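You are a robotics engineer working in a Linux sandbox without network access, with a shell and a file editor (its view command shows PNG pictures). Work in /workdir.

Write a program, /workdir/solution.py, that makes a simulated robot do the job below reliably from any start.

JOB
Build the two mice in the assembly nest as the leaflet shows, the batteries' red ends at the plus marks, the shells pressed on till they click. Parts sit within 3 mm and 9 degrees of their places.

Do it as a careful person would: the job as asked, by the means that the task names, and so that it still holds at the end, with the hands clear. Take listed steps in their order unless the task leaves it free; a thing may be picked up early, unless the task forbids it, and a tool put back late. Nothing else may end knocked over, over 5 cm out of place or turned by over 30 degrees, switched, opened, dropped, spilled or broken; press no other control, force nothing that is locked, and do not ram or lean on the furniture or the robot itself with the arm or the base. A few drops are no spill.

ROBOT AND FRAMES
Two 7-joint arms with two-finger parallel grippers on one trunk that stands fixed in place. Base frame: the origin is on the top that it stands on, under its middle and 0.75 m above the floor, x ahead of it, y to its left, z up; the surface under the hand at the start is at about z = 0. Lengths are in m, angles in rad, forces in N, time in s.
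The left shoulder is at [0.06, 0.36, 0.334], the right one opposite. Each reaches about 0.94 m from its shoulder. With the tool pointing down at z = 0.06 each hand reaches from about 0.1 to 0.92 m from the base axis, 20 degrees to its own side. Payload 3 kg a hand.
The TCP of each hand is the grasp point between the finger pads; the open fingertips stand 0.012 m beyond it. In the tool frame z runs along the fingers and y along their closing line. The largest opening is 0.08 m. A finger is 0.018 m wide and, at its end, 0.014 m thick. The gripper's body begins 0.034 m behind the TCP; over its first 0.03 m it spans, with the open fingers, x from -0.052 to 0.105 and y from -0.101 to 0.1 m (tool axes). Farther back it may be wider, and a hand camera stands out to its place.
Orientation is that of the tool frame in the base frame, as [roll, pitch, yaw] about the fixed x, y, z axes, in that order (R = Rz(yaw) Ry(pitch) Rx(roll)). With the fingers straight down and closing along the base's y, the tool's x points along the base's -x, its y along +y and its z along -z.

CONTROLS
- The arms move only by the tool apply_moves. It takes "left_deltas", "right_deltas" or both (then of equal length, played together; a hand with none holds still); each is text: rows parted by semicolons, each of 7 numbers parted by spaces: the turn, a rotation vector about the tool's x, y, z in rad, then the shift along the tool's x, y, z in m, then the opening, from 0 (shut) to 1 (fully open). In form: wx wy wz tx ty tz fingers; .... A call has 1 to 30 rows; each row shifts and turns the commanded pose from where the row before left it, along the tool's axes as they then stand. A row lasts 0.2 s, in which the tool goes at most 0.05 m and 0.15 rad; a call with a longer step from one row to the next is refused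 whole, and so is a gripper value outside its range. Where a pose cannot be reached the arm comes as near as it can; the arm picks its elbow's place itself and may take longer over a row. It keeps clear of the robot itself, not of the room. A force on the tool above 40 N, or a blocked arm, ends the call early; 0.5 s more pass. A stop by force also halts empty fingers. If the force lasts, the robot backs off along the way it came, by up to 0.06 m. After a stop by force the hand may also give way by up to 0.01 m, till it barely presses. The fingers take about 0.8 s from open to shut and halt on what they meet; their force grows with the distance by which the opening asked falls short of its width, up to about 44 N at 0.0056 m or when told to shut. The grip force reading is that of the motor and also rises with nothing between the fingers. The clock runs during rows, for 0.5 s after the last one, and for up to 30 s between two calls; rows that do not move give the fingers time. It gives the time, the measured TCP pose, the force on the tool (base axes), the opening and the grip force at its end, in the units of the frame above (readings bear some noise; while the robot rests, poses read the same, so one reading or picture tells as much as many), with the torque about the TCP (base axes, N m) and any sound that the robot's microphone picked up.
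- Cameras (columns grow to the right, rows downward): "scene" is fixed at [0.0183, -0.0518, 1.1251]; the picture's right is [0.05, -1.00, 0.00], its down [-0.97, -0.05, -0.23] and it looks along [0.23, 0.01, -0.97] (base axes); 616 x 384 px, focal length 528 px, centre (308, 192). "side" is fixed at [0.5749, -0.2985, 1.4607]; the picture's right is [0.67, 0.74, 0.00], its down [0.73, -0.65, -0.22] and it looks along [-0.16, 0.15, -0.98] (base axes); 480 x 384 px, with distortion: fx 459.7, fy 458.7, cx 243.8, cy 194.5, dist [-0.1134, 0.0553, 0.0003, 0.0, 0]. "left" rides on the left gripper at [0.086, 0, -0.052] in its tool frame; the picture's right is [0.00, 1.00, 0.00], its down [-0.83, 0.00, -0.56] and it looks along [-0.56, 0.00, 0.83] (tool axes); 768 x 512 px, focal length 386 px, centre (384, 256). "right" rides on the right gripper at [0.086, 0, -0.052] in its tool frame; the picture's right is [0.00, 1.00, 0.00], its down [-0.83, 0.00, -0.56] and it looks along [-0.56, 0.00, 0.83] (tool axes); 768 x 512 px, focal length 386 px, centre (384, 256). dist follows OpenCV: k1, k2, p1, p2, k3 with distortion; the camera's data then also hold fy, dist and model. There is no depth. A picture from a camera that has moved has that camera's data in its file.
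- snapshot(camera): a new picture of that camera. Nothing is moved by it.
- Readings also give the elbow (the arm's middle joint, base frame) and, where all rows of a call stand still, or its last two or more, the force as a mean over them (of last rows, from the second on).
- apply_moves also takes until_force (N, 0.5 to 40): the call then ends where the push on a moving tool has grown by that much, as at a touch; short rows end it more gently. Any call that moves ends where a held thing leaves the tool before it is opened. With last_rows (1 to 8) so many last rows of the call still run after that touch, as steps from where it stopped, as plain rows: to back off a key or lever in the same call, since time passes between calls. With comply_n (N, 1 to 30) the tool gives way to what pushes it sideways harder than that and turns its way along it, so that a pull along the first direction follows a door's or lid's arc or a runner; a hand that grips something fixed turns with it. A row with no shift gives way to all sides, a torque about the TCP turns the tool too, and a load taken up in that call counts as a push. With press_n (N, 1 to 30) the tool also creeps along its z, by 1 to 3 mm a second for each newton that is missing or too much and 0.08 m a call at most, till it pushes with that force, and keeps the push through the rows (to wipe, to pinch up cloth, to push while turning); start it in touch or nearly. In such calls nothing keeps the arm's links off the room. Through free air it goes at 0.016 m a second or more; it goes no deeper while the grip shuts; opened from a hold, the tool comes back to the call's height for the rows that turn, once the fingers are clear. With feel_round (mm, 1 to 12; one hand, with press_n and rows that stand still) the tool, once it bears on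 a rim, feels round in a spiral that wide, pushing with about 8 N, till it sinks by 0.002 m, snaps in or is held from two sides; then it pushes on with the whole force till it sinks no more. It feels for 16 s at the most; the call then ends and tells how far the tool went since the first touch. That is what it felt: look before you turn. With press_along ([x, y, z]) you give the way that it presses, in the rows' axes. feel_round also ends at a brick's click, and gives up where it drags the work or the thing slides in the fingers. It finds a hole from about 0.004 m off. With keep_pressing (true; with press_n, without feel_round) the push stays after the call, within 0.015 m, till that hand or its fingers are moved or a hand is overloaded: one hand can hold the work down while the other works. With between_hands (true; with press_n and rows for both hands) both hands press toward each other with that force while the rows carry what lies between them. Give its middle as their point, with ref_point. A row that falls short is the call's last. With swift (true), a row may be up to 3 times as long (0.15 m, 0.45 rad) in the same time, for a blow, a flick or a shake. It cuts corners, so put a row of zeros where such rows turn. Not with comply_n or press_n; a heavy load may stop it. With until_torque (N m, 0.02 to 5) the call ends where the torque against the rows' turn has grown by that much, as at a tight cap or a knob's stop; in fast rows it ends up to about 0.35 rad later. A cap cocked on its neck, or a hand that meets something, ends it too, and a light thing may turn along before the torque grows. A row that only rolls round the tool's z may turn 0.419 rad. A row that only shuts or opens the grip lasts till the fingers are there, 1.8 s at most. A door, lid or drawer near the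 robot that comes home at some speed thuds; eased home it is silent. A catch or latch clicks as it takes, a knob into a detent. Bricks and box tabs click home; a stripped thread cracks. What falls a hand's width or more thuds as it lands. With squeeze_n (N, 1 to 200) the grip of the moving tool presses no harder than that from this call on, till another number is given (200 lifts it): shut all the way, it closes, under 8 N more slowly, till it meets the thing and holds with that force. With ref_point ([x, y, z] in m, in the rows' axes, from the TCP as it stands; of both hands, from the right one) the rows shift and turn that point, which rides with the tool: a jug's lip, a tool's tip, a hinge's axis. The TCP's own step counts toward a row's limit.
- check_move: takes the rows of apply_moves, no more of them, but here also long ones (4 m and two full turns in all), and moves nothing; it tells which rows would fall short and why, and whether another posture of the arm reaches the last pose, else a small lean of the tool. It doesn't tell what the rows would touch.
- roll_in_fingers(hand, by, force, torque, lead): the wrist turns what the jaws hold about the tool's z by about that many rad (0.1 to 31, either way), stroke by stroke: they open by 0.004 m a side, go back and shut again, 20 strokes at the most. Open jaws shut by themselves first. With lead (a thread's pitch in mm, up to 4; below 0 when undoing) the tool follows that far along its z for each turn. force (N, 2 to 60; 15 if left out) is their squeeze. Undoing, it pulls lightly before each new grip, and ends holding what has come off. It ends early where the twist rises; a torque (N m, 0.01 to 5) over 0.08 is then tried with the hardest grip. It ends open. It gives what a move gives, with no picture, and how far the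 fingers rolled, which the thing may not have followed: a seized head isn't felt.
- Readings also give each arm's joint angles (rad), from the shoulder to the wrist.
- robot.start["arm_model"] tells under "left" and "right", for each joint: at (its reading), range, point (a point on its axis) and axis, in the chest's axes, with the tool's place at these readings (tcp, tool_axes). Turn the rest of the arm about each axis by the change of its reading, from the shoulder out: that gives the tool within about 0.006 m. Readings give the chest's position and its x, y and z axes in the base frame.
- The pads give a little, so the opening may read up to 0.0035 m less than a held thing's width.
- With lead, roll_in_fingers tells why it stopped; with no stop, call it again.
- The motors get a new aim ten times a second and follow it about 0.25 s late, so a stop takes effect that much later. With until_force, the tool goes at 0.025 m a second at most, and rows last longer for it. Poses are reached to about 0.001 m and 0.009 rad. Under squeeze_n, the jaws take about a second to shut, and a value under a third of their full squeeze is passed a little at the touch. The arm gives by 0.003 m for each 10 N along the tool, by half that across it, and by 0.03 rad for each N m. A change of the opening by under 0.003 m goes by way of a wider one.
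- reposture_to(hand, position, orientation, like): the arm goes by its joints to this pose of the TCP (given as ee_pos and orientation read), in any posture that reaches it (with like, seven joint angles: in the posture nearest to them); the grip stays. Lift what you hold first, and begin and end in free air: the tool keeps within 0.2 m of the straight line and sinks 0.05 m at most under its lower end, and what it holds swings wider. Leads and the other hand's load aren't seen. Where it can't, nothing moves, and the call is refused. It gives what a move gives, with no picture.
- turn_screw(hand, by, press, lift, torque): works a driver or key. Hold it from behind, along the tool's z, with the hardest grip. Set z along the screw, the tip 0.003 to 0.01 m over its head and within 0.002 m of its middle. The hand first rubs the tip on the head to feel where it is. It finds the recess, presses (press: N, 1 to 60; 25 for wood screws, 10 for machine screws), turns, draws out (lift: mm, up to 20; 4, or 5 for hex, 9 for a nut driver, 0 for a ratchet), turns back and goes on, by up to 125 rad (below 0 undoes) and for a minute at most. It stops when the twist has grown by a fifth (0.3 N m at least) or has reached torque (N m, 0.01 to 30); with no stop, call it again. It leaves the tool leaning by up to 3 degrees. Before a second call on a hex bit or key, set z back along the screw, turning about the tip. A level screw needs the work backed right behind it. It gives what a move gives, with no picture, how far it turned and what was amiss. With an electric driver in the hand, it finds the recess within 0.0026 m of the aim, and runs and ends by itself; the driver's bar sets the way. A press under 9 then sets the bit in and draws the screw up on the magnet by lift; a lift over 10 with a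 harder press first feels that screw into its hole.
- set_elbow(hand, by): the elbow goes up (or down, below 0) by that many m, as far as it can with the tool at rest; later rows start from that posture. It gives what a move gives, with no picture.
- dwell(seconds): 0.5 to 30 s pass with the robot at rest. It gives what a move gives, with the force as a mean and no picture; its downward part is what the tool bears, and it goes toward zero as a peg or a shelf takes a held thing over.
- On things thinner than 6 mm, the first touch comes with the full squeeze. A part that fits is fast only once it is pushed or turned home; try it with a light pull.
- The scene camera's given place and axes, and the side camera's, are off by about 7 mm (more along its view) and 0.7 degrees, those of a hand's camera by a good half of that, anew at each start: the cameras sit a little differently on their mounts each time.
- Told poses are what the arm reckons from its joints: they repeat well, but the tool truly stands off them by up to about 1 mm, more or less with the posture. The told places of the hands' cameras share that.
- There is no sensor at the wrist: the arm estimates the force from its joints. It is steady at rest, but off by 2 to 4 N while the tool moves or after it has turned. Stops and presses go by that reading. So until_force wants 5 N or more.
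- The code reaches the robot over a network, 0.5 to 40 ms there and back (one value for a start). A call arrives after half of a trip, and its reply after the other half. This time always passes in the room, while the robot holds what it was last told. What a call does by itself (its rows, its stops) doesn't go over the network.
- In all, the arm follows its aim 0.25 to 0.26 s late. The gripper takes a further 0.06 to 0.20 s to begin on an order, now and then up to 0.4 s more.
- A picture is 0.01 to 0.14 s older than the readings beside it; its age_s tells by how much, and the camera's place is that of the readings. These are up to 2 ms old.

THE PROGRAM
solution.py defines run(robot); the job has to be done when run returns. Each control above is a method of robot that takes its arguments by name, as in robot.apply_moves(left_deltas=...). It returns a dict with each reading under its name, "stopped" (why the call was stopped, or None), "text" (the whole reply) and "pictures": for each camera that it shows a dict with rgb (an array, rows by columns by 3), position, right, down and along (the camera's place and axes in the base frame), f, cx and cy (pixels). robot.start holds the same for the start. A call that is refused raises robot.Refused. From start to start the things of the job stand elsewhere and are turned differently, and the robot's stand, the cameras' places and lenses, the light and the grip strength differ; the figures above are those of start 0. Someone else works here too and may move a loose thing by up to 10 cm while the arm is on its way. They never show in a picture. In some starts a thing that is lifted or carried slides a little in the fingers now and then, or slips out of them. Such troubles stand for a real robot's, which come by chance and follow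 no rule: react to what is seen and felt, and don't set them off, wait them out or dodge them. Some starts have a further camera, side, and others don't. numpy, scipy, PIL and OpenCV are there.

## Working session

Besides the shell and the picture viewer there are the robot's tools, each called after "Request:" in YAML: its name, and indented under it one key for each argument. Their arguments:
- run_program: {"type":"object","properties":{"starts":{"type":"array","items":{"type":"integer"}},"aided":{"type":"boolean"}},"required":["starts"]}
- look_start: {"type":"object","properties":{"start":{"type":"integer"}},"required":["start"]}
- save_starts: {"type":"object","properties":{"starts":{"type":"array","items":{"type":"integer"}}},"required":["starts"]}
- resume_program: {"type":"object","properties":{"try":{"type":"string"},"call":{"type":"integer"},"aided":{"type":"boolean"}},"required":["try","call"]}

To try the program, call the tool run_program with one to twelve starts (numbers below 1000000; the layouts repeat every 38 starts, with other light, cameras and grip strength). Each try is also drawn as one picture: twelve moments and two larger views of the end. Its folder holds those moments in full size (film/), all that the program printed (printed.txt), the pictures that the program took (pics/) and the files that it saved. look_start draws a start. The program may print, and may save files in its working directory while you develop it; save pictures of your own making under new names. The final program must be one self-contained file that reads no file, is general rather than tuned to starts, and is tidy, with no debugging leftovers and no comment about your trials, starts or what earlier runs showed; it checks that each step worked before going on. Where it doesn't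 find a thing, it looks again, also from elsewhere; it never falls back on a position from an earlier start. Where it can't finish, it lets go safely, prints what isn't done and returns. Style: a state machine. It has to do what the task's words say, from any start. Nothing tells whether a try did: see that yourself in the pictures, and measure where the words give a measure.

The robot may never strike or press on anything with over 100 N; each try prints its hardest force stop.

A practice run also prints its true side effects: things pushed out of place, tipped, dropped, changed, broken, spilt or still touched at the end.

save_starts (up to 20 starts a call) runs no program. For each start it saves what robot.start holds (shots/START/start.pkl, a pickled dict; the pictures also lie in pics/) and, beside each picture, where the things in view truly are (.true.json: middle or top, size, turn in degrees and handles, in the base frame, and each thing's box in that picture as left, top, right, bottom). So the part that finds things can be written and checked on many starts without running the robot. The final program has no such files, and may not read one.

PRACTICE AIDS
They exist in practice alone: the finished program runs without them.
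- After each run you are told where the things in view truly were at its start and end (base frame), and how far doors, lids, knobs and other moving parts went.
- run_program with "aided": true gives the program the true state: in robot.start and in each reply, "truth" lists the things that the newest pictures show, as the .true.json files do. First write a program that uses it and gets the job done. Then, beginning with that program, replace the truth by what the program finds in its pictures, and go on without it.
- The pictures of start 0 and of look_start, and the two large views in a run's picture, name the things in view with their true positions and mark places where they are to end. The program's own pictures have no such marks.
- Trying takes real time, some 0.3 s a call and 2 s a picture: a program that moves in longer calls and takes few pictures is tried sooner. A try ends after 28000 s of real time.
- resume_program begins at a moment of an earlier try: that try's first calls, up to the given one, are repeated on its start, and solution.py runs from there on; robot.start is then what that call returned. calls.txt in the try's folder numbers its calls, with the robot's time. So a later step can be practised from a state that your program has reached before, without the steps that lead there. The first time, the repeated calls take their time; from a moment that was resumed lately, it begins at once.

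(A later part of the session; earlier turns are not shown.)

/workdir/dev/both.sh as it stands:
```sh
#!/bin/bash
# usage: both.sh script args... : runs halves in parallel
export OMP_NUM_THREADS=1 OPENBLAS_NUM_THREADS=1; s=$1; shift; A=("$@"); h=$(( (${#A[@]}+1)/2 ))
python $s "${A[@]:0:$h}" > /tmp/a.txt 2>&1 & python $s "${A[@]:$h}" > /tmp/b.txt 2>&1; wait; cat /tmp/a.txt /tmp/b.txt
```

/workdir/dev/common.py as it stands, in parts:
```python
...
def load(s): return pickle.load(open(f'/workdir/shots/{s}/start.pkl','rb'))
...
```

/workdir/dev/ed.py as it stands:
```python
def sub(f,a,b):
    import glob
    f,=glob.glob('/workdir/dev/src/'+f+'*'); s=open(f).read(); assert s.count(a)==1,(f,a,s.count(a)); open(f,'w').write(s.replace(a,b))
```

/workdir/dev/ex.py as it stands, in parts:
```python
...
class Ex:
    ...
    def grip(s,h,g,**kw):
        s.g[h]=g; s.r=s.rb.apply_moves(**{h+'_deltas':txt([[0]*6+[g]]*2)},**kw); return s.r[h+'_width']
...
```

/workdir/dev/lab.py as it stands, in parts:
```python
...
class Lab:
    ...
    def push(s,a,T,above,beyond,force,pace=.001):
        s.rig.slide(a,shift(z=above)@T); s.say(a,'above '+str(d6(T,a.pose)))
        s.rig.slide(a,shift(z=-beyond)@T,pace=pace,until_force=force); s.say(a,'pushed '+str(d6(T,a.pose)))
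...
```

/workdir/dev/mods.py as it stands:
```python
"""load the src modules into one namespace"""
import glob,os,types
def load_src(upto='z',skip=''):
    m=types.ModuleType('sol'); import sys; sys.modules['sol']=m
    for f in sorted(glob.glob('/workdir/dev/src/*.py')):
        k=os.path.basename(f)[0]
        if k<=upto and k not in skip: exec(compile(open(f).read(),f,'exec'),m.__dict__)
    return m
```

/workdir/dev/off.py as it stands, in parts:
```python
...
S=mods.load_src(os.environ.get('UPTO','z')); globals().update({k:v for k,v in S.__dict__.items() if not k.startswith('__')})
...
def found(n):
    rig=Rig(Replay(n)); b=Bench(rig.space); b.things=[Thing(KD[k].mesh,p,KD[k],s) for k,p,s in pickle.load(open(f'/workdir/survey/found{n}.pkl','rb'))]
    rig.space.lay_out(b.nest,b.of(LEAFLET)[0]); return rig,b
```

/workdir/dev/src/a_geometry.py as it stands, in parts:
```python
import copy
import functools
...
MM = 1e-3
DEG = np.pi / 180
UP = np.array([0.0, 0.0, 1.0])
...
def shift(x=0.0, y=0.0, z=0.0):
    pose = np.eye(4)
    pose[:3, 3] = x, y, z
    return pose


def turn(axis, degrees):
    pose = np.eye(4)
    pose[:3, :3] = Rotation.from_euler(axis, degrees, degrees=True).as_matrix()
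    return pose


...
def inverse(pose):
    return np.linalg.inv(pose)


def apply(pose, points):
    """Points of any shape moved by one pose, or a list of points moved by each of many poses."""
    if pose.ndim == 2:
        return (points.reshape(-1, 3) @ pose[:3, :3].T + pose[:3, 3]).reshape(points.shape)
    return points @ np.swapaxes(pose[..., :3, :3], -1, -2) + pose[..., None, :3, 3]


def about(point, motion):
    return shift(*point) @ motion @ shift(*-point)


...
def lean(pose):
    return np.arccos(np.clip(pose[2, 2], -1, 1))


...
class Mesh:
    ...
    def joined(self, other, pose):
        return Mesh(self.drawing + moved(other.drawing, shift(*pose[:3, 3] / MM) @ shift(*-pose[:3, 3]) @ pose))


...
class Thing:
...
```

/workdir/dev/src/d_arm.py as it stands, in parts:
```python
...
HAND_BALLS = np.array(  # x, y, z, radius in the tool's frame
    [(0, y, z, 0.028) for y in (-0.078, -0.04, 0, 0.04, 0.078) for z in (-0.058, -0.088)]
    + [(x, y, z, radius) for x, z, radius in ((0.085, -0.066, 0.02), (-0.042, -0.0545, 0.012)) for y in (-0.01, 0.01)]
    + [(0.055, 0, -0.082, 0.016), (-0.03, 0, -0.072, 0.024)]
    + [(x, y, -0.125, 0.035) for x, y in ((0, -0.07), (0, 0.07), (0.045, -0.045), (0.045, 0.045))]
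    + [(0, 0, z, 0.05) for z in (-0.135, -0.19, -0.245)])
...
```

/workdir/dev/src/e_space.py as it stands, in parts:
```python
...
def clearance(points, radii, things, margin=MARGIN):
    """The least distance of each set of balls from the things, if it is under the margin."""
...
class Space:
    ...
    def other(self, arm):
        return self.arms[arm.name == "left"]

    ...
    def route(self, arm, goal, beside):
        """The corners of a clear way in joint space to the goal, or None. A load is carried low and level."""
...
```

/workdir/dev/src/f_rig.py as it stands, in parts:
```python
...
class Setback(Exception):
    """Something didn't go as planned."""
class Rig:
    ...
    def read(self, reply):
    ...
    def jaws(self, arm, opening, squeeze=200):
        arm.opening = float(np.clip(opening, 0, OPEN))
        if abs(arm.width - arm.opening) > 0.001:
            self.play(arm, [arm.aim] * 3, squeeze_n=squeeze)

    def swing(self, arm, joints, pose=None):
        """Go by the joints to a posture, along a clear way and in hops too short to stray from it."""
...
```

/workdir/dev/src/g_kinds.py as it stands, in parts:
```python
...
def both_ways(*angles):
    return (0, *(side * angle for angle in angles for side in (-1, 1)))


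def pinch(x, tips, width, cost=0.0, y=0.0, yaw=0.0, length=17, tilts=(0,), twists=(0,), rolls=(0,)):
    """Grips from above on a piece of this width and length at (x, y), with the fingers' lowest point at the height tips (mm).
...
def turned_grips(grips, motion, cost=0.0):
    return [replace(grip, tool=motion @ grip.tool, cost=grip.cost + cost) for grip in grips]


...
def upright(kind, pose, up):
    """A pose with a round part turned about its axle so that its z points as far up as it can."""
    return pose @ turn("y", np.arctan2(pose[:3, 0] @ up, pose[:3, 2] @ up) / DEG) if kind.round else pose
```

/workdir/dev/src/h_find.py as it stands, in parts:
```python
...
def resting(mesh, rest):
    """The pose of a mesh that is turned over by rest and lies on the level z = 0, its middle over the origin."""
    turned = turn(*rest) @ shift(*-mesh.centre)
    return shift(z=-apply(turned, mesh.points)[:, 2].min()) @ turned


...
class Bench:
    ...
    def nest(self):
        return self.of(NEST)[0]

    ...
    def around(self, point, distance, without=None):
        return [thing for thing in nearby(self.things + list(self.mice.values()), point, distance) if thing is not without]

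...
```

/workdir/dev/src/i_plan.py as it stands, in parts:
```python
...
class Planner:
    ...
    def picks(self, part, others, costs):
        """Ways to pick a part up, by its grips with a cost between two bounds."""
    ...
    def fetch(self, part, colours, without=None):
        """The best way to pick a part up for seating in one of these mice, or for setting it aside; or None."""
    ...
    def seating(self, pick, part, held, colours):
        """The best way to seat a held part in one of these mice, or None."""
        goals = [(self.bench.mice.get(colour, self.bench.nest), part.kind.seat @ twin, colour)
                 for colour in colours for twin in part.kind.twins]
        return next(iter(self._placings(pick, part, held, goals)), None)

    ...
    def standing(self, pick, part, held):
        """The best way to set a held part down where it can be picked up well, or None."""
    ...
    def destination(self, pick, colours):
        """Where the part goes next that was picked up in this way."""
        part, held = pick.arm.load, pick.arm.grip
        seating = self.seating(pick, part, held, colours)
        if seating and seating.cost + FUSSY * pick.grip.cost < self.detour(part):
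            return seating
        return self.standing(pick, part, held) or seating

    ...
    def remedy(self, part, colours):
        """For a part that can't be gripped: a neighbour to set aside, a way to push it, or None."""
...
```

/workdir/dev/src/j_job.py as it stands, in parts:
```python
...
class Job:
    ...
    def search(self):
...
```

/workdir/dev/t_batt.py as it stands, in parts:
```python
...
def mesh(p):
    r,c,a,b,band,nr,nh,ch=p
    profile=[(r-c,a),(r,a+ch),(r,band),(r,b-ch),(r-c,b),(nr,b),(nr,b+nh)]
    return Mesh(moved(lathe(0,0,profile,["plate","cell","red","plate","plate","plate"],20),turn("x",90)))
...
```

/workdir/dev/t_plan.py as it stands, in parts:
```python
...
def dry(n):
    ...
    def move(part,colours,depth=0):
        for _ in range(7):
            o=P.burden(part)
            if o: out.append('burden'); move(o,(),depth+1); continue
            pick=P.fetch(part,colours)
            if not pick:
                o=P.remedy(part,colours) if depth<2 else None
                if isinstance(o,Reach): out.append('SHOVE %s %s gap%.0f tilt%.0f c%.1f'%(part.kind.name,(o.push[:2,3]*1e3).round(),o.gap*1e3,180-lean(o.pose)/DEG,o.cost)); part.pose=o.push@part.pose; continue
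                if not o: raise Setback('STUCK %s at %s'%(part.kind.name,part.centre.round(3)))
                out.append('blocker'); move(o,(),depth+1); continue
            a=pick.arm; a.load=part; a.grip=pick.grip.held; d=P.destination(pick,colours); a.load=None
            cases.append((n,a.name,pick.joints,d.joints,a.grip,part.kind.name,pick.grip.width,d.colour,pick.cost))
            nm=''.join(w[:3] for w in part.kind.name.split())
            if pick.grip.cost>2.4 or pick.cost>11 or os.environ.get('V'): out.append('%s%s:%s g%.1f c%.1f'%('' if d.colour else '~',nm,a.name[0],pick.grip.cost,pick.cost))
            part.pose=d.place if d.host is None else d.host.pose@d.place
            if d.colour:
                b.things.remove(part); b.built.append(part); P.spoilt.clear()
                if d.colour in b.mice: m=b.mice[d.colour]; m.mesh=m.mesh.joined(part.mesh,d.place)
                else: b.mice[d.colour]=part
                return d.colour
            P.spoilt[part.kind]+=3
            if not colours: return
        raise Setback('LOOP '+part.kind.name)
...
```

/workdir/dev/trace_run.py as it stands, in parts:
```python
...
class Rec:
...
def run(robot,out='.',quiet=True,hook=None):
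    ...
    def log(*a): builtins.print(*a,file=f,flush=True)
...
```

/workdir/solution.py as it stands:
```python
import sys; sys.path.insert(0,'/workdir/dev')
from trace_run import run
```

```bash
cd /workdir/dev; sed -i 's/^import copy$/import bisect\nimport copy/' src/a_geometry.py; cat > t_fall.py <<'EOF'
"""dry run of the planner on fallen parts: n,kindword,restindex[,seed]"""
from off import *
def test(n,word,ri,seed=0):
    rig,b=found(n); P=Planner(rig.space,b); out=[]; t0=time.time(); R=np.random.default_rng(seed+100*n)
    for a in rig.arms: a.joints=a.rest
    part=None
    for step in STEPS:
        for c,k in step.items():
            p=b.of(k)[0]
            if word in k.name and c=='blue': part=p; break
            b.things.remove(p); b.built.append(p)
            if c in b.mice: m=b.mice[c]; m.mesh=m.mesh.joined(p.mesh,k.seat)
            else: p.pose=b.nest.pose@k.seat; b.mice[c]=replace(p)
        if part: break
    kind=part.kind; rest=(kind.rests+kind.falls)[ri]; start=part.centre
    for _ in range(200):
        f=R.uniform(0,1); spot=(f*start+(1-f)*b.nest.centre)[:2]+R.normal(size=2)*0.02
        part.pose=shift(*spot)@turn('z',R.uniform(0,360))@resting(part.mesh,rest)
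        if clearance(part.points+2*MM*UP,0,b.around(part.centre,.1,part)+rig.space.fixed)>.002: break
    out.append('at %s'%(part.centre*1e3).round())
    for _ in range(6):
        pick=P.fetch(part,['blue'])
        if not pick:
            o=P.remedy(part,['blue'])
            if isinstance(o,Reach): out.append('SHOVE'); part.pose=o.push@part.pose; continue
            out.append('STUCK %s'%(o and o.kind.name)); break
        a=pick.arm; a.load=part; a.grip=pick.grip.held; d=P.destination(pick,['blue']); a.load=None
        out.append('%s g%.1f c%.1f tilt%.0f/%.0f'%(a.name[0],pick.grip.cost,pick.cost,180-lean(pick.pose)/DEG,180-lean(d.pose)/DEG))
        if d.colour: out.append('SEATED'); break
        part.pose=d.target; P.spoilt[kind]+=3
        if d.host: out.append('->holder'); continue
        slant,rest=max([*zip(kind.rests,kind.rests),*kind.topples,*zip(kind.falls,kind.falls)],key=lambda sr:max(turn(*sr[0])[2,:3]@(part.pose@t)[2,:3] for t in kind.twins))
        twin=max(kind.twins,key=lambda t:turn(*slant)[2,:3]@(part.pose@t)[2,:3])
        part.pose=part.pose@twin@inverse(resting(part.mesh,slant))@resting(part.mesh,rest)
        out.append('->%s%s drop%.0f;'%(slant,'' if slant==rest else rest,d.drop*1e3))
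    print(n,kind.name,ri,'%.0fs'%(time.time()-t0),' '.join(out),flush=True)
for a in sys.argv[1:]:
    n,w,*r=a.split(','); test(int(n),w,*map(int,r))
EOF
time ./both.sh t_fall.py 0,wheel,1 1,wheel,1 2,wheel,1 0,receiver,1 0,receiver,2 0,receiver,3 1,receiver,2 1,receiver,3 0,button,1 1,button,1 0,cover,1 1,cover,1
```

```text
0 wheel 1 4s at [ 257. -186.    8.] SHOVE l g2.0 c18.9 tilt20/35 SEATED
1 wheel 1 5s at [416. -72.   8.] SHOVE l g2.0 c20.2 tilt0/55 SEATED
2 wheel 1 5s at [ 239. -178.    8.] SHOVE l g2.0 c20.1 tilt0/55 SEATED
0 receiver 1 7s at [ 266. -108.    4.] SHOVE r g1.0 c8.3 tilt0/0 ->('y', 90) drop0; l g0.1 c3.0 tilt46/44 SEATED
0 receiver 2 4s at [ 266. -108.    8.] l g0.1 c8.5 tilt50/28 ->('x', 12)('y', 0) drop0; l g0.0 c0.3 tilt0/0 SEATED
0 receiver 3 15s at [ 266. -108.    9.] l g1.8 c20.7 tilt20/45 ->('x', 115)('x', 90) drop2; l g1.0 c22.3 tilt0/25 ->('x', 115)('x', 90) drop0; l g1.9 c14.8 tilt25/53 ->('x', 12)('y', 0) drop0; l g0.0 c0.5 tilt0/0 SEATED
1 receiver 2 26s at [461. 152.   8.] SHOVE SHOVE SHOVE r g1.9 c20.9 tilt25/0 ->('x', 115)('x', 90) drop0; r g0.1 c10.1 tilt46/32 ->('x', 12)('y', 0) drop0; r g0.0 c0.0 tilt0/0 SEATED
1 receiver 3 12s at [461. 152.   9.] l g1.0 c26.3 tilt0/0 ->('y', 180) drop0; l g2.1 c11.9 tilt32/28 ->('y', 120)('y', 90) drop3; l g0.1 c6.8 tilt46/44 SEATED
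0 blue button shell 1 4s at [ 359. -250.   10.] l g1.0 c19.5 tilt32/32 ->('y', 164) drop0; l g1.0 c22.3 tilt32/32 ->('y', 164) drop0; l g1.0 c25.3 tilt32/32 ->('y', 164) drop0; l g1.0 c28.3 tilt32/32 ->('y', 164) drop0; l g1.0 c31.3 tilt32/32 ->('y', 164) drop0; l g1.0 c34.3 tilt32/32 ->('y', 164) drop0;
1 blue button shell 1 10s at [ 574. -159.   10.] SHOVE r g2.2 c20.8 tilt4/4 ->('y', 164) drop0; r g2.2 c23.5 tilt4/4 ->('y', 164) drop0; r g2.2 c26.5 tilt4/4 ->('y', 164) drop0; r g2.2 c29.5 tilt4/4 ->('y', 164) drop0; r g2.2 c32.5 tilt4/4 ->('y', 164) drop0;
0 blue battery cover 1 8s at [ 229. -439.   13.] SHOVE l g1.0 c19.9 tilt32/32 ->('y', -164) drop0; l g1.0 c22.2 tilt32/32 ->('y', -164) drop0; l g1.0 c25.2 tilt32/32 ->('y', -164) drop0; l g1.0 c28.2 tilt32/32 ->('y', -164) drop0; l g1.0 c31.2 tilt32/32 ->('y', -164) drop0;
1 blue battery cover 1 8s at [ 183. -142.   13.] l g1.0 c19.3 tilt32/32 ->('y', -164) drop0; l g1.0 c22.2 tilt32/32 ->('y', -164) drop0; l g1.0 c25.2 tilt32/32 ->('y', -164) drop0; l g1.0 c28.2 tilt32/32 ->('y', -164) drop0; l g1.0 c31.2 tilt32/32 ->('y', -164) drop0; l g1.0 c34.2 tilt32/32 ->('y', -164) drop0;
real	1m10.029s
user	1m34.992s
sys	0m12.046s
```

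```bash
cd /workdir/dev; cat > e1.py <<'EOF'
from ed import sub
sub('g_','''turn("y", end * 164))
    return''','''turn("y", -end * 164))
    return''')
sub('g_','(("x", 12), ("y", 25), ("y", 50))','(("x", 12), ("y", 25), ("y", 45), ("y", 54))')
EOF
python e1.py; cat > /tmp/t.py <<'EOF'
import sys; sys.path.insert(0,'/workdir/dev')
from off import *
rig,b=found(0); P=Planner(rig.space,b)
for a in rig.arms: a.joints=a.rest
print(b.nest.centre)
part=b.of(WHEEL)[0]
for t in [t for t in b.parts if t is not part]: b.things.remove(t)
for c,k in BASES.items(): b.mice[c]=Thing(k.mesh.joined(BOARD.mesh,BOARD.seat),b.nest.pose@k.seat,k)
for yaw in range(0,360,45):
    part.pose=shift(.4,-.25)@turn('z',yaw)@resting(part.mesh,('x',55))
    ps=P.picks(part,b.around(part.centre,.3,part),(0,9))
    print(yaw,[(p.arm.name[0],WHEEL.grips.index(p.grip),round(p.cost,1),int(180-lean(p.pose)/DEG),bool(P.seating(p,part,p.grip.held,['blue'])),bool(P.seating(p,part,p.grip.held,['white'])),bool(P.standing(p,part,p.grip.held))) for p in ps[:5]])
EOF
OMP_NUM_THREADS=1 python /tmp/t.py;  ./both.sh t_fall.py 0,button,1 1,button,1 0,cover,1 1,cover,1
```

```text
[ 0.36 -0.06  0.01]
0 [('l', 19, np.float64(2.0), 19, True, True, True), ('l', 17, np.float64(2.3), 0, False, False, True), ('r', 16, np.float64(2.4), 0, True, True, True), ('r', 17, np.float64(2.4), 0, False, False, True), ('r', 14, np.float64(2.6), 15, True, True, True)]
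45 [('l', 19, np.float64(2.0), 19, True, True, True), ('l', 18, np.float64(2.0), 19, True, True, True), ('l', 14, np.float64(2.1), 15, False, True, True), ('l', 17, np.float64(2.3), 0, False, False, True), ('l', 16, np.float64(2.3), 0, True, True, True)]
90 [('l', 17, np.float64(2.5), 0, False, False, True), ('l', 16, np.float64(2.5), 0, True, True, True), ('r', 16, np.float64(2.6), 0, True, True, True), ('r', 17, np.float64(2.6), 0, False, False, True), ('l', 19, np.float64(2.6), 19, True, True, True)]
135 [('l', 14, np.float64(2.1), 15, False, True, True), ('l', 17, np.float64(2.3), 0, False, False, True), ('l', 16, np.float64(2.3), 0, True, True, True), ('r', 17, np.float64(2.4), 0, False, False, True), ('l', 15, np.float64(2.5), 15, False, False, True)]
180 [('l', 14, np.float64(2.0), 15, False, True, True), ('l', 16, np.float64(2.3), 0, True, True, True), ('r', 19, np.float64(2.3), 19, True, True, True), ('r', 17, np.float64(2.4), 0, False, False, True), ('r', 16, np.float64(2.4), 0, True, True, True)]
225 [('l', 14, np.float64(2.0), 15, False, True, True), ('l', 15, np.float64(2.0), 15, False, False, True), ('l', 19, np.float64(2.3), 19, True, True, True), ('l', 16, np.float64(2.3), 0, True, True, True), ('l', 17, np.float64(2.3), 0, False, False, True)]
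270 [('l', 16, np.float64(2.5), 0, True, True, True), ('l', 17, np.float64(2.5), 0, False, False, True), ('l', 15, np.float64(2.5), 15, False, False, True), ('l', 14, np.float64(2.5), 15, False, True, True), ('r', 17, np.float64(2.6), 0, False, False, True)]
315 [('l', 19, np.float64(2.2), 19, True, True, True), ('l', 16, np.float64(2.3), 0, True, True, True), ('l', 17, np.float64(2.3), 0, False, False, True), ('r', 16, np.float64(2.4), 0, True, True, True), ('l', 15, np.float64(2.4), 15, False, False, True)]
0 blue button shell 1 20s at [ 359. -250.   10.] l g1.0 c19.0 tilt0/0 ->('y', 164) drop0; l g1.0 c22.0 tilt0/0 ->('y', 164) drop0; l g1.0 c25.0 tilt0/0 ->('y', 164) drop0; l g1.0 c28.0 tilt0/0 ->('y', 164) drop0; l g1.0 c31.0 tilt0/0 ->('y', 164) drop0; l g1.0 c34.0 tilt0/0 ->('y', 164) drop0;
1 blue button shell 1 22s at [ 574. -159.   10.] SHOVE r g1.0 c19.8 tilt0/0 ->('y', 164) drop0; r g1.0 c22.5 tilt0/0 ->('y', 164) drop0; r g1.0 c25.5 tilt0/0 ->('y', 164) drop0; r g1.0 c28.5 tilt0/0 ->('y', 164) drop0; r g1.0 c31.5 tilt0/0 ->('y', 164) drop0;
0 blue battery cover 1 10s at [ 229. -439.   13.] SHOVE r g2.4 c10.9 tilt42/68 ->('y', -54)('y', 0) drop0; r g0.0 c2.2 tilt0/0 SEATED
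1 blue battery cover 1 6s at [ 183. -142.   13.] l g1.0 c19.0 tilt0/0 ->('y', -164) drop0; l g2.4 c12.2 tilt42/68 ->('y', -54)('y', 0) drop0; r g0.0 c2.2 tilt0/0 SEATED
```

```bash
cd /workdir/dev; cat src/d_arm.py; cat > /tmp/t.py <<'EOF'
import sys; sys.path.insert(0,'/workdir/dev')
from off import *
for kind,end in ((SHELLS['blue'],1),(COVERS['blue'],-1)):
    print(kind.name,kind.mesh.low*1e3,kind.mesh.high*1e3)
    up=resting(kind.mesh,kind.falls[0])
    for i,g in enumerate(kind.grips):
        p=up@g.tool
        if lean(p)>LEVEL and g.cost>1.9:
            r=clearance(apply(p,HAND_BALLS[:,:3]),HAND_BALLS[:,3],[TABLE],.1)
            o=[]
            for a in (45,54,58):
                q=resting(kind.mesh,('y',end*a))@g.tool
                o.append((a,int(180-lean(q)/DEG),int(q[2,3]*1e3),int(1e3*clearance(apply(q,HAND_BALLS[:,:3]),HAND_BALLS[:,3],[TABLE],.1))))
            if o[1][1]<90: print(i,round(g.cost,2),int(180-lean(p)/DEG),int(p[2,3]*1e3),int(r*1e3),o)
EOF
OMP_NUM_THREADS=1 python /tmp/t.py
```

```text
# ---------------------------------------------------------------- arms

DOWN = np.diag([-1.0, 1.0, -1.0, 1.0])      # the tool pointing down, its camera toward -x
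TIP = 12 * MM                               # how far the fingertips stand beyond the TCP
OPEN = 0.08
JOINT_WEIGHTS = np.array([1, 1, 1, 1, 0.7, 0.7, 0.4])
SWIVELS = np.array([0] + [side * angle for angle in (0.1, 0.25, 0.45, 0.7, 0.95, 1.2, 1.5, 1.8, 2.1, 2.4) for side in (-1, 1)])

HAND_BALLS = np.array(  # x, y, z, radius in the tool's frame
    [(0, y, z, 0.028) for y in (-0.078, -0.04, 0, 0.04, 0.078) for z in (-0.058, -0.088)]
    + [(x, y, z, radius) for x, z, radius in ((0.085, -0.066, 0.02), (-0.042, -0.0545, 0.012)) for y in (-0.01, 0.01)]
    + [(0.055, 0, -0.082, 0.016), (-0.03, 0, -0.072, 0.024)]
    + [(x, y, -0.125, 0.035) for x, y in ((0, -0.07), (0, 0.07), (0.045, -0.045), (0.045, 0.045))]
    + [(0, 0, z, 0.05) for z in (-0.135, -0.19, -0.245)])


def angle_about(axis, start, end):
    """The turn about an axis that brings one vector toward another."""
    return np.arctan2(np.cross(start, end) @ axis, dot(start, end) - (start @ axis) * (end @ axis))


def two_turns(outer, inner, start, end, branch):
    """The turns about two square axes that bring one vector onto another (NaN if none do)."""
    along_outer, along_inner = (end @ outer)[..., None], (start @ inner)[..., None]
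    rest = dot(start, start)[..., None] - along_outer ** 2 - along_inner ** 2
    rest = np.sqrt(np.where(rest > -1e-3, np.abs(rest), np.nan))
    between = along_outer * outer + along_inner * inner + branch * rest * np.cross(outer, inner)
    return angle_about(outer, between, end), angle_about(inner, start, between)


class Arm:
    """One arm's kinematics, its shape as balls, and what was last read of it."""

    def __init__(self, name, model, chest):
        self.name = name
        self.zero, self.limits = np.array(model["at"]), np.array(model["range"])
        self.anchors = apply(chest, np.array(model["point"]))
        self.axes = unit(np.array(model["axis"]) @ chest[:3, :3].T)
        self.cross = np.cross(np.eye(3), self.axes[:, None])
        tool = shift(*model["tcp"])
        tool[:3, :3] = Rotation.from_matrix(np.transpose(model["tool_axes"])).as_matrix()
        self.tool_at_zero = chest @ tool
        self.shoulder = self.anchors[0]
        self._shape()
        self.pose = self.before = self.aim = self.joints = self.width = self.force = None
        self.opening = OPEN
        self.mount = self.tint = None       # the camera's pose on the hand, and its colour cast
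        self.sighted = False                # whether the mount has been measured
        self.load = self.grip = None        # the thing held, and its pose in the tool's frame
        joints, strain = self.postures(shift(0.4, self.shoulder[1], 0.6) @ DOWN)
        self.rest = joints[strain.argmin()]  # where it waits while the other arm works

    def _shape(self):
        shoulder, _, upper, elbow, wrist = self.anchors[:5]
        fore = wrist - self.axes[4] * (self.axes[4] @ (wrist - elbow))
        balls = [(0, shoulder * (1, 1, share), radius) for share, radius in ((0.1, 0.08), (0.35, 0.065), (0.6, 0.07))]
        balls += [(1, shoulder + side * self.axes[1], 0.065) for side in (-0.062, 0, 0.062)]
        balls += [(1, shoulder + share * (upper - shoulder), 0.068) for share in (0.35, 0.6, 0.8)]
        balls += [(3, elbow + side * self.axes[3], 0.065) for side in (-0.05, 0.05)]
        balls += [(3, fore + share * (wrist - fore), 0.064) for share in (0.1, 0.35)]
        balls += [(4, fore + share * (wrist - fore) + side * self.axes[5], radius) for share, side, radius in (
            (0.55, 0.045, 0.052), (0.78, 0.08, 0.045), (1, 0.07, 0.055), (1, 0, 0.056))]
        balls += [(6, apply(self.tool_at_zero, ball[:3]), ball[3]) for ball in HAND_BALLS]
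        self.ball_links, self.ball_centres, self.radii = map(np.array, zip(*balls))

    def spin(self, joint, change):
        """The motion that a change of one joint's angle gives to the rest of the arm."""
        change, cross = change[..., None, None], self.cross[joint]
        motion = np.zeros(change.shape[:-2] + (4, 4)) + np.eye(4)
        motion[..., :3, :3] += np.sin(change) * cross + (1 - np.cos(change)) * (cross @ cross)
        motion[..., :3, 3] = self.anchors[joint] - motion[..., :3, :3] @ self.anchors[joint]
        return motion

    def links(self, joints):
        spins = (self.spin(joint, change) for joint, change in enumerate(np.moveaxis(joints - self.zero, -1, 0)))
        return np.stack(list(itertools.accumulate(spins, np.matmul)), axis=-3)

    def tool(self, joints):
        return self.links(joints)[..., 6, :, :] @ self.tool_at_zero

    def levelled(self, joints, heights, ups):
        """Joint angles near the given ones that hold the tool at these heights, with these directions of it pointing up."""
        for _ in range(4):
            links = self.links(joints)
            tool = links[..., 6, :, :] @ self.tool_at_zero
            axes, anchors, up = ((poses[..., :3, :3] @ vectors[..., None])[..., 0]
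                                 for poses, vectors in ((links, self.axes), (links, self.anchors), (tool, ups)))
            rising = np.cross(axes, tool[..., None, :3, 3] - anchors - links[..., :3, 3])[..., 2]
            slopes = np.stack([3 * rising, axes[..., 0], axes[..., 1]], axis=-2)
            errors = np.stack([3 * (heights - tool[..., 2, 3]), up[..., 1], -up[..., 0]], axis=-1)
            joints = self.within_limits(joints + (np.linalg.pinv(slopes, 0.05) @ errors[..., None])[..., 0])
        return joints

    def within_limits(self, joints):
        return np.clip(joints, self.limits[:, 0] + 0.07, self.limits[:, 1] - 0.07)

    def balls(self, joints):
        links = self.links(joints)[..., self.ball_links, :, :]
        return (links[..., :3, :3] @ self.ball_centres[..., None])[..., 0] + links[..., :3, 3]

    def spare(self, joints):
        """How far each joint is from its nearer limit."""
        return np.minimum(joints - self.limits[:, 0], self.limits[:, 1] - joints)

    def postures(self, poses):
        """Joint angles that reach each pose, one set for each swivel and fold of the wrist, and their strain.

        The strain is infinite where the angles don't exist or come too near a limit.
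        """
        shoulder, elbow, wrist = self.anchors[[0, 3, 4]]
        whole = (poses @ inverse(self.tool_at_zero))[..., None, :, :]
        toward = (shoulder - whole[..., :3, 3])[..., None, :] @ whole[..., :3, :3] - self.anchors[6]
        roll = np.tile(SWIVELS, 2) - angle_about(self.axes[6], wrist - self.anchors[6], toward[..., 0, :])
        whole = whole @ self.spin(6, -roll)
        seen = ((shoulder - whole[..., :3, 3])[..., None, :] @ whole[..., :3, :3])[..., 0, :] - wrist
        upper, lower = shoulder - elbow, wrist - elbow
        cosine = (upper @ upper + lower @ lower - dot(seen, seen)) / 2 / np.linalg.norm(upper) / np.linalg.norm(lower)
        folded = angle_about(self.axes[3], lower, upper)
        bend = folded - np.sign(folded) * np.arccos(np.where(np.abs(cosine) < 1, cosine, np.nan))
        unbent = self.spin(3, -bend)
        unbent = unbent[..., :3, :3] @ shoulder + unbent[..., :3, 3] - wrist
        twist, nod = two_turns(*self.axes[4:6], unit(seen), unit(unbent), np.repeat([1, -1], len(SWIVELS))[:, None])
        rest = (whole @ self.spin(5, -nod) @ self.spin(4, -twist) @ self.spin(3, -bend))[..., :3, :3]
        options, middle = [], self.limits.mean(1)
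        for branch in (1, -1):
            pan, tilt = two_turns(*self.axes[:2], self.axes[2], rest @ self.axes[2], branch)
            left_over = (self.spin(1, -tilt) @ self.spin(0, -pan))[..., :3, :3] @ rest
            swing = angle_about(self.axes[2], self.axes[3], left_over @ self.axes[3])
            joints = self.zero + np.stack([pan, tilt, swing, bend, twist, nod, roll], axis=-1)
            options.append((joints - middle + np.pi) % (2 * np.pi) - np.pi + middle)
        joints = np.array(options)
        spare = self.spare(joints)
        strain = (0.25 * np.abs(joints[..., 2]) + 0.6 * np.abs(joints[..., 4]) + 0.5 * np.abs(np.tile(SWIVELS, 2))
                  + 6 * np.maximum(0.2 - spare, 0).sum(-1) + 2 * np.maximum(1.0 - joints[..., 3], 0))
        strain = np.where(spare.min(-1) > 0.06, strain, np.inf)
        return np.where((strain[0] <= strain[1])[..., None], *joints), strain.min(0)
blue button shell [  1.65 -28.61   0.  ] [53.08 28.61 30.32]
144 2.2 35 32 40 [(45, 82, 29, -66), (54, 74, 34, -48), (58, 70, 36, -40)]
146 2.35 42 32 32 [(45, 76, 30, -57), (54, 68, 35, -38), (58, 63, 37, -30)]
147 2.67 54 31 16 [(45, 63, 32, -34), (54, 54, 37, -14), (58, 51, 39, -5)]
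152 2.2 35 32 16 [(45, 82, 29, -17), (54, 74, 34, -2), (58, 70, 36, 3)]
154 2.35 42 32 4 [(45, 76, 30, -10), (54, 68, 35, 4), (58, 63, 37, 11)]
blue battery cover [-53.15 -28.79   0.  ] [-0.29 28.79 30.53]
143 2.2 35 35 18 [(45, 82, 31, -15), (54, 74, 36, -1), (58, 70, 38, 5)]
145 2.35 42 35 7 [(45, 76, 31, -8), (54, 68, 37, 6), (58, 63, 39, 13)]
151 2.2 35 35 42 [(45, 82, 31, -65), (54, 74, 36, -47), (58, 70, 38, -39)]
153 2.35 42 35 35 [(45, 76, 31, -55), (54, 68, 37, -36), (58, 63, 39, -28)]
155 2.67 54 34 19 [(45, 63, 34, -33), (54, 54, 39, -12), (58, 51, 41, -3)]
```

```bash
cd /workdir/dev; cat > e1.py <<'EOF'
from ed import sub
sub('g_','''    over = about(np.array([end * near, 0, 3.5]) * MM, turn("y", -end * 164))
    return grips + turned_grips(pinch(end * near, -3, 57.3, tilts=both_ways(20, 36, 42, 55)), over, 1)''','''    over = about(np.array([end * 8.5, 0, 3.5]) * MM, turn("y", -end * 164))
    return grips + turned_grips(pinch(end * 8.5, -2, 57.3, tilts=both_ways(20, 38, 41, 43.5)), over, 1)''')
sub('g_','(("x", 12), ("y", 25), ("y", 45), ("y", 54))','(("x", 12), ("y", 25), ("y", 54))')
EOF
python e1.py; OMP_NUM_THREADS=1 python /tmp/t.py | grep -v '\-[0-9][0-9])\]'; ./both.sh t_fall.py 0,button,1 1,button,1 2,button,1 3,button,1 0,cover,1 1,cover,1 2,cover,1 3,cover,1; cat trace_run.py build.py
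```

```text
blue button shell [  1.65 -28.61   0.  ] [53.08 28.61 30.32]
153 2.25 37 34 14 [(45, 80, 31, -13), (54, 72, 36, 1), (58, 67, 38, 8)]
155 2.33 40 34 8 [(45, 78, 32, -9), (54, 69, 37, 5), (58, 65, 39, 12)]
157 2.39 43 34 3 [(45, 75, 32, -6), (54, 66, 37, 8), (58, 62, 39, 15)]
blue battery cover [-53.15 -28.79   0.  ] [-0.29 28.79 30.53]
143 2.25 37 36 16 [(45, 80, 31, -13), (54, 72, 36, 1), (58, 67, 39, 8)]
145 2.33 40 36 10 [(45, 78, 32, -9), (54, 69, 37, 5), (58, 65, 39, 12)]
147 2.39 43 36 5 [(45, 75, 32, -6), (54, 66, 37, 8), (58, 62, 39, 15)]
0 blue button shell 1 16s at [ 359. -250.   10.] l g1.0 c19.0 tilt0/0 ->('y', 164) drop0; l g1.0 c22.0 tilt0/0 ->('y', 164) drop0; l g1.0 c25.0 tilt0/0 ->('y', 164) drop0; l g1.0 c28.0 tilt0/0 ->('y', 164) drop0; l g1.0 c31.0 tilt0/0 ->('y', 164) drop0; l g1.0 c34.0 tilt0/0 ->('y', 164) drop0;
1 blue button shell 1 16s at [ 574. -159.   10.] SHOVE r g1.0 c19.7 tilt0/0 ->('y', 164) drop0; r g1.0 c22.4 tilt0/0 ->('y', 164) drop0; r g1.0 c25.4 tilt0/0 ->('y', 164) drop0; r g1.0 c28.4 tilt0/0 ->('y', 164) drop0; r g1.0 c31.4 tilt0/0 ->('y', 164) drop0;
2 blue button shell 1 16s at [ 402. -266.   10.] l g1.0 c19.0 tilt0/0 ->('y', 164) drop0; l g1.0 c22.0 tilt0/0 ->('y', 164) drop0; l g1.0 c25.0 tilt0/0 ->('y', 164) drop0; l g1.0 c28.0 tilt0/0 ->('y', 164) drop0; l g1.0 c31.0 tilt0/0 ->('y', 164) drop0; l g1.0 c34.0 tilt0/0 ->('y', 164) drop0;
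3 blue button shell 1 15s at [ 403. -203.   10.] l g1.0 c19.0 tilt0/0 ->('y', 164) drop0; r g1.0 c22.1 tilt0/0 ->('y', 164) drop0; r g1.0 c25.1 tilt0/0 ->('y', 164) drop0; r g1.0 c28.1 tilt0/0 ->('y', 164) drop0; r g1.0 c31.1 tilt0/0 ->('y', 164) drop0; r g1.0 c34.1 tilt0/0 ->('y', 164) drop0;
0 blue battery cover 1 11s at [ 229. -439.   13.] SHOVE r g2.3 c10.8 tilt41/69 ->('y', -54)('y', 0) drop0; r g0.0 c2.2 tilt0/0 SEATED
1 blue battery cover 1 15s at [ 183. -142.   13.] l g1.0 c19.0 tilt0/0 ->('y', -164) drop0; r g1.0 c22.1 tilt0/0 ->('y', -164) drop0; r g1.0 c25.4 tilt0/0 ->('y', -164) drop0; r g1.0 c28.4 tilt0/0 ->('y', -164) drop0; r g1.0 c31.4 tilt0/0 ->('y', -164) drop0; r g1.0 c34.4 tilt0/0 ->('y', -164) drop0;
2 blue battery cover 1 7s at [ 411. -325.   13.] l g1.0 c19.0 tilt0/0 ->('y', -164) drop0; l g1.0 c22.0 tilt0/0 ->('y', -164) drop0; l g1.0 c25.0 tilt0/0 ->('y', -164) drop0; l g1.0 c28.0 tilt0/0 ->('y', -164) drop0; l g1.0 c31.0 tilt0/0 ->('y', -164) drop0; l g1.0 c34.0 tilt0/0 ->('y', -164) drop0;
3 blue battery cover 1 16s at [ 410. -271.   13.] l g1.0 c19.0 tilt0/0 ->('y', -164) drop0; r g1.0 c22.1 tilt0/0 ->('y', -164) drop0; r g1.0 c25.1 tilt0/0 ->('y', -164) drop0; r g1.0 c28.1 tilt0/0 ->('y', -164) drop0; r g1.0 c31.1 tilt0/0 ->('y', -164) drop0; r g1.0 c34.1 tilt0/0 ->('y', -164) drop0;
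"""logging wrapper: trace.txt, rec.pkl (calls+replies), fits.pkl (what was fitted in which picture)"""
import built as S, dbg, pickle, time, os, sys, numpy as np, traceback, builtins, cv2
dbg.bind(S); d6=dbg.d6
np.set_printoptions(suppress=True,linewidth=200,precision=1)
class Rec:
    def __init__(s,robot,log): s.r=robot; s.start=robot.start; s.Refused=robot.Refused; s.calls=[]; s.log=log; s.pics=0; s.truth=None; s.wait=0
    def __getattr__(s,k):
        f=getattr(s.r,k)
        def g(**kw):
            t=time.time()
            try: r=f(**kw)
            except s.Refused as e: s.calls.append((k,kw,str(e))); s.log('   REFUSED',k,kw.get('hand'),np.round(kw.get('position',0),3)*1e3,e); raise
            s.wait+=time.time()-t; q=dict(r); q['real']=time.time()-t
            if k=='snapshot':
                s.pics+=1; s.truth=r.get('truth'); q['pictures']={c:{**p,'rgb':cv2.imencode('.png',p['rgb'])[1]} for c,p in r['pictures'].items()}
            s.calls.append((k,kw,q))
            if r.get('stopped') and 'force on the tool changed' not in r['stopped'] or r.get('heard'): s.log('   call',len(s.calls),k,r.get('stopped'),r.get('heard'))
            return r
        return g
def run(robot,out='.',quiet=True,hook=None):
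    f=open(out+'/trace.txt','w'); T0=time.time(); fits=[]; cur=['']; setbacks=[]
    def log(*a): builtins.print(*a,file=f,flush=True)
    def pr(*a):
        log('>>',*a)
        if not str(a[0]).startswith('The white mouse has') and not str(a[0]).startswith('The blue mouse has'): setbacks.append('[%d] %s'%(len(rec.calls),str(a[0])[:110]))
    S.print=pr; rec=Rec(robot,log); job=S.Job(rec); J=S.Job
    def tr(t):
        c=[u for u in rec.truth or [] if u['name']==dbg.TN.get(t.kind.name) and 'centre' in u]
        if not c: return ''
        u=min(c,key=lambda u:np.linalg.norm(u['centre']-t.centre)); return 'truth-est %s tilt %s/%.0f'%((u['centre']-t.centre)*1e3,u['tilt'],np.degrees(S.lean(t.pose)))
    def keep(tag,t,view,others=()): fits.append((rec.pics,cur[0]+' '+tag,t.kind.name,t.mesh if t in job.bench.mice.values() else None,t.pose.copy(),view.pose,job.arm.pose,job.arm.width,[(o.kind.name,o.pose.copy()) for o in others]))
    def refit(thing,view,slack,reaches,also=()):
        p=thing.pose; J.refit(job,thing,view,slack,reaches,also); log('   refit',thing.kind.name,d6(p,thing.pose),'%.2f'%thing.score,'pic',rec.pics,tr(thing)); keep('refit',thing,view,also)
    def measure(view):
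        g=job.arm.grip; r=J.measure_grip(job,view); s=S.step_of(job.arm.grip@S.inverse(g)); c=job.part.mesh.centre
        log('   grip',(S.apply(job.arm.grip,c)-S.apply(g,c))*1e3,np.degrees(s[3:]),'moved %.1f score %.2f w %.1f'%(r*1e3,job.part.score,job.arm.width*1e3),'pic',rec.pics,tr(job.part)); keep('held',job.part,view); return r
    def refresh(view,point,reach,stale=()):
        r=J.refresh(job,view,point,reach,stale); log('   found','; '.join('%s %.2f'%(t.kind.name,t.score) for t in r),'pic',rec.pics)
        for t in r: keep('found',t,view)
        return r
    job.refit,job.measure_grip,job.refresh=refit,measure,refresh
    def wrap(name):
        def g():
            cur[0]=name; log(name.upper(),'call',len(rec.calls),'t %.0f'%(time.time()-T0),job.part.kind.name if job.part and name not in('choose','search') else '')
            try: return getattr(J,name)(job)
            finally:
                if name=='plan' and job.pick and job.pick.push is not None: log('   shove',job.pick.arm.name,job.pick.push[:3,3]*1e3,job.pick.pose[:3,3]*1e3,job.pick.pose[:3,2],job.pick.gap)
                elif name=='plan' and job.pick: log('   pick',job.pick.arm.name,'grip %d cost %.1f total %.1f gap %.0f'%(job.part.kind.grips.index(job.pick.grip),job.pick.grip.cost,job.pick.cost,job.pick.gap*1e3),job.part.centre*1e3,job.colours,job.pick.joints,tr(job.part))
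                if name=='inspect' and job.put: log('   put',job.put.colour,'cost %.1f'%job.put.cost,job.put.pose[:3,3]*1e3,job.put.joints)
                if name=='lower': log('   lowered',d6(job.goal(),job.arm.pose),'F',job.arm.force,job.rig.sounds)
                if name=='survey': log('   things','; '.join('%s %.2f'%(t.kind.name,t.score) for t in job.bench.things))
        return g
    for st in S.State:
        if st.name!='DONE': setattr(job,st.name.lower(),wrap(st.name.lower()))
    try: hook(job,log) if hook else job.run()
    except Exception: log(traceback.format_exc()); setbacks.append(traceback.format_exc()[-500:])
    finally:
        if out=='.': pickle.dump((robot.start,rec.calls),open('rec.pkl','wb'))
        pickle.dump(fits,open(out+'/fits.pkl','wb'))
        builtins.print('\n'.join(setbacks[:5]+setbacks[5:][-2:]),'| real %.0fs wait %.0fs'%(time.time()-T0,rec.wait))
"""python build.py [dev] : writes /workdir/solution.py (plain), or the logging wrapper round dev/built.py"""
import glob,sys
HEAD='''"""Builds two mice in the assembly nest, as the leaflet shows.

Both hand cameras find the parts by fitting drawn models to their pictures. A state machine (Job) then takes the
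leaflet's steps in order: it looks at a part, grips it, measures it in the fingers, lines it up, lowers it by feel
and checks that it sits. Parts that lie in the way or awkwardly are first set down on a free spot.
"""
'''
src=HEAD+'\n\n\n'.join(open(f).read().strip('\n') for f in sorted(glob.glob('/workdir/dev/src/*.py')))+'\n'
open('/workdir/dev/built.py','w').write(src)
open('/workdir/solution.py','w').write("import sys; sys.path.insert(0,'/workdir/dev')\nfrom trace_run import run\n" if sys.argv[1:] else src)
```

```bash
cd /workdir/dev; cat > /tmp/t.py <<'EOF'
import sys; sys.path.insert(0,'/workdir/dev')
from off import *
rig,b=found(2); P=Planner(rig.space,b)
for a in rig.arms: a.joints=a.rest
print(b.nest.centre)
kind=SHELLS['blue']; part=b.of(kind)[0]
for t in [t for t in b.parts if t is not part]: b.things.remove(t)
for yaw in range(0,360,90):
    part.pose=shift(.4,-.27)@turn('z',yaw)@resting(part.mesh,kind.falls[0])
    ps=P.picks(part,b.around(part.centre,.3,part),(1.5,2.5))
    print(yaw,len(ps),[(i,p.arm.name[0],kind.grips.index(p.grip),round(float(p.cost),1),(s:=P.standing(p,part,p.grip.held)) and s.later) for i,p in enumerate(ps) if kind.grips.index(p.grip) in (153,155,157)])
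EOF
OMP_NUM_THREADS=1 python /tmp/t.py
```

```text
[ 0.37 -0.06  0.01]
0 18 []
90 20 []
180 22 [(21, 'r', 155, 6.6, 0.0)]
270 21 [(18, 'r', 153, 3.3, 12), (19, 'r', 155, 3.6, 0.0), (20, 'r', 157, 4.7, 0.0)]
```

```bash
cd /workdir/dev; cat > e1.py <<'EOF'
from ed import sub
sub('g_','''    return grips + turned_grips(pinch(end * 8.5, -2, 57.3, tilts=both_ways(20, 38, 41, 43.5)), over, 1)''','''    grips += turned_grips(pinch(end * 8.5, -2, 57.3, tilts=both_ways(20, 36)), over, 1)
    return grips + righting(turned_grips(pinch(end * 8.5, -2, 57.3, tilts=(-43, -41, 41, 43)), over), turn("y", end * 54), 0.5)''')
sub('g_','''        grips += turned_grips(pinch(0, 12.4, width, yaw=yaw, tilts=both_ways(20, 32, 42)), about(14.8 * MM * UP, turn("y", 180)), 1)
''','''        over = turned_grips(pinch(0, 12.4, width, yaw=yaw, tilts=both_ways(20, 32, 42)), about(14.8 * MM * UP, turn("y", 180)), 1)
        grips += over + righting(over, turn("y", 0), -1, 0.5)
''') if 0 else None
sub('g_','''        grips += turned_grips(pinch(0, 12.4, width, yaw=yaw, tilts=both_ways(20, 32, 42)), about(14.8 * MM * UP, turn("y", 180)), 1)
''','''        grips += turned_grips(pinch(0, 12.4, width, yaw=yaw, tilts=both_ways(20)), over, 1)
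    grips += righting(turned_grips(pinch(0, 12.4, 15.6, tilts=(-40, -30, 30, 40)), over))
''')
sub('g_','''    for width, yaw in ((15.6, 0), (7.5, 90)):
''','''    over = about(14.8 * MM * UP, turn("y", 180))
    for width, yaw in ((15.6, 0), (7.5, 90)):
''')
sub('g_','''        grips += [replace(grip, cost=SURE / 2) for grip in raising if lean(grip.tool) > 90 * DEG]
''','''        grips += righting(grip for grip in raising if lean(grip.tool) > 90 * DEG)
''')
sub('g_','''    return grips + righting(turned_grips(pinch(end * 8.5, -2, 57.3, tilts=(-43, -41, 41, 43)), over), turn("y", end * 54), 0.5)''','''    raising = turned_grips(pinch(end * 8.5, -2, 57.3, tilts=(-43, -41, 41, 43)), over)
    return grips + righting(grip for grip in raising if (turn("y", end * 54) @ grip.tool)[2, 0] > 0.8 and lean(grip.tool) < 90 * DEG)''')
sub('g_','''TILTS = both''','''def righting(grips):
    """These grips, marked as the ones to choose for a part that must be turned upright."""
    return [replace(grip, cost=SURE / 2) for grip in grips]


TILTS = both''')
sub('g_','''SURE = 0.1      # grips that cost less are the ones to seat a part from''','''SURE = 0.1      # grips that cost less are the ones to seat a part from, or to turn it upright''')
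sub('i_','''                    if rest in kind.falls:
                        return replace(reach, later=DETOUR * (2 + kind.falls.index(rest)))
''','')
sub('i_','''                        return reach
                    fallback = fallback or replace(reach, later=DETOUR)
''','''                        return replace(reach, later=later)
                    fallback = fallback or replace(reach, later=later + DETOUR)
''')
sub('i_','''            lying = resting(part.mesh, slant)
''','''            lying, later = resting(part.mesh, slant), DETOUR * (2 + kind.falls.index(rest) if rest in kind.falls else 0)
''')
EOF
python e1.py; python - <<'EOF'
from off import *
for kind,end in ((SHELLS['blue'],1),(COVERS['blue'],-1)):
    print([(int(lean(g.tool)/DEG),int(180-lean(turn('y',end*54)@g.tool)/DEG),round((turn('y',end*164)@g.tool)[2,0],2)) for g in kind.grips if g.cost==SURE/2])
EOF
./both.sh t_fall.py 0,button,1 1,button,1 2,button,1 3,button,1 0,cover,1 1,cover,1 2,cover,1 3,cover,1 0,receiver,3 1,receiver,3 2,receiver,3 3,receiver,2
```

```text
[(56, 69, np.float64(-0.66)), (58, 67, np.float64(-0.68))]
[(58, 67, np.float64(-0.68)), (56, 69, np.float64(-0.66))]
0 blue button shell 1 7s at [ 359. -250.   10.] l g1.0 c19.0 tilt0/0 ->('y', 164) drop0; r g0.1 c9.8 tilt41/69 ->('y', 54)('y', 0) drop0; r g0.0 c1.1 tilt0/0 SEATED
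1 blue button shell 1 9s at [ 574. -159.   10.] SHOVE r g1.0 c19.7 tilt0/0 ->('y', 164) drop0; r g0.1 c10.7 tilt41/69 ->('y', 54)('y', 0) drop0; r g0.0 c1.0 tilt0/0 SEATED
2 blue button shell 1 8s at [ 402. -266.   10.] l g1.0 c19.0 tilt0/0 ->('y', 164) drop0; l g0.1 c10.4 tilt41/69 ->('y', 54)('y', 0) drop0; l g0.0 c1.2 tilt0/0 SEATED
3 blue button shell 1 6s at [ 403. -203.   10.] l g1.0 c19.0 tilt0/0 ->('y', 164) drop0; l g0.1 c10.0 tilt41/69 ->('y', 54)('y', 0) drop0; l g0.0 c1.0 tilt0/0 SEATED
0 blue battery cover 1 7s at [ 229. -439.   13.] SHOVE r g0.1 c8.5 tilt41/69 ->('y', -54)('y', 0) drop0; r g0.0 c2.2 tilt0/0 SEATED
1 blue battery cover 1 3s at [ 183. -142.   13.] l g1.0 c19.0 tilt0/0 ->('y', -164) drop0; l g0.1 c9.8 tilt41/69 ->('y', -54)('y', 0) drop0; r g0.0 c2.2 tilt0/0 SEATED
2 blue battery cover 1 2s at [ 411. -325.   13.] r g0.1 c8.4 tilt41/69 ->('y', -54)('y', 0) drop0; l g0.0 c2.1 tilt0/0 SEATED
3 blue battery cover 1 1s at [ 410. -271.   13.] r g0.1 c7.9 tilt41/69 ->('y', -54)('y', 0) drop0; l g0.0 c2.0 tilt0/0 SEATED
0 receiver 3 13s at [ 266. -108.    9.] l g1.0 c25.2 tilt0/0 ->('y', 180) drop0; l g0.1 c10.1 tilt30/30 ->('y', 120)('y', 90) drop4; l g0.1 c4.2 tilt46/44 SEATED
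1 receiver 3 7s at [461. 152.   9.] l g1.0 c26.3 tilt0/0 ->('y', 180) drop0; l g0.1 c9.7 tilt30/30 ->('y', 120)('y', 90) drop4; l g0.1 c6.8 tilt46/44 SEATED
2 receiver 3 4s at [ 303. -218.    9.] l g0.1 c7.2 tilt30/30 ->('y', 120)('y', 90) drop4; l g1.0 c10.3 tilt0/0 ->('y', 90) drop0; r g0.1 c2.8 tilt46/44 SEATED
3 receiver 2 3s at [ 306. -112.    8.] l g1.9 c8.9 tilt25/53 ->('x', 12)('y', 0) drop0; l g0.0 c0.1 tilt0/0 SEATED
```

```bash
cd /workdir/dev; cat > e1.py <<'EOF'
import re
s=open('trace_run.py').read()
s=s.replace("    try: hook(job,log) if hook else job.run()","""    m=re.search(r'start(\\d+)',os.getcwd()); N=int(m[1]) if m else 0
    if 380<=N<760: import x_drop; x_drop.install(job,S,log,N)
    try: hook(job,log) if hook else job.run()""").replace("import built as S,","import re, built as S,")
open('trace_run.py','w').write(s)
EOF
python e1.py; cat > x_drop.py <<'EOF'
"""recovery practice (starts 380..759): the fingers let one part of each kind fall on its way"""
import numpy as np
def install(job,S,log,N):
    R=np.random.default_rng(N); rig=job.rig; swing=rig.swing; seen={}
    words=('base','board','wheel','battery','receiver','shell','cover')
    due={w:{int(R.integers(2))} for w in words}; due['wheel']={0,1}; due['receiver']={0,1}
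    done=set()
    def g(arm,joints,pose=None):
        if arm.load and job.put and job.put.colour:
            w=arm.load.kind.name.split()[-1]; k=int(len(job.steps[0])==1)
            if k in due[w] and (w,k) not in done:
                done.add((w,k)); way=job.space.route(arm,joints,job.space.other(arm).joints)
                if way is not None:
                    path=np.vstack([arm.joints,way]); f=R.uniform(0.1,0.9)*(len(path)-1); i=int(f)
                    swing(arm,path[i]+(f-i)*(path[i+1]-path[i]))
                    rig.jaws(arm,arm.width+0.012); rig.jaws(arm,0,arm.load.kind.squeeze)
                    log('   LET FALL',w,arm.pose[:3,3]*1e3,arm.width)
                    if arm.width<0.002: arm.before=arm.pose; raise S.Setback('TEST drop of the '+arm.load.kind.name)
        return swing(arm,joints,pose)
    rig.swing=g
EOF
time ./both.sh t_plan.py 17 20 21 28 9 24 30 1; python build.py dev
```

```text
17 18s nest nest ~whibutshe:r g3.6 c11.2 SHOVE blue button shell [-61. -22.] gap0 tilt34 c3.4
20 36s whe:r g1.1 c14.5 ~bat:r g5.8 c14.4
21 23s nest ~bat:l g5.6 c13.7
28 29s nest ~whibutshe:r g4.1 c11.5
9 25s blocker SHOVE receiver [-61.  22.] gap0 tilt14 c2.6
24 46s ~bat:r g2.6 c12.2
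30 18s ~rec:r g3.1 c12.7
1 16s nest
real	1m47.179s
user	3m15.372s
sys	0m11.479s
```

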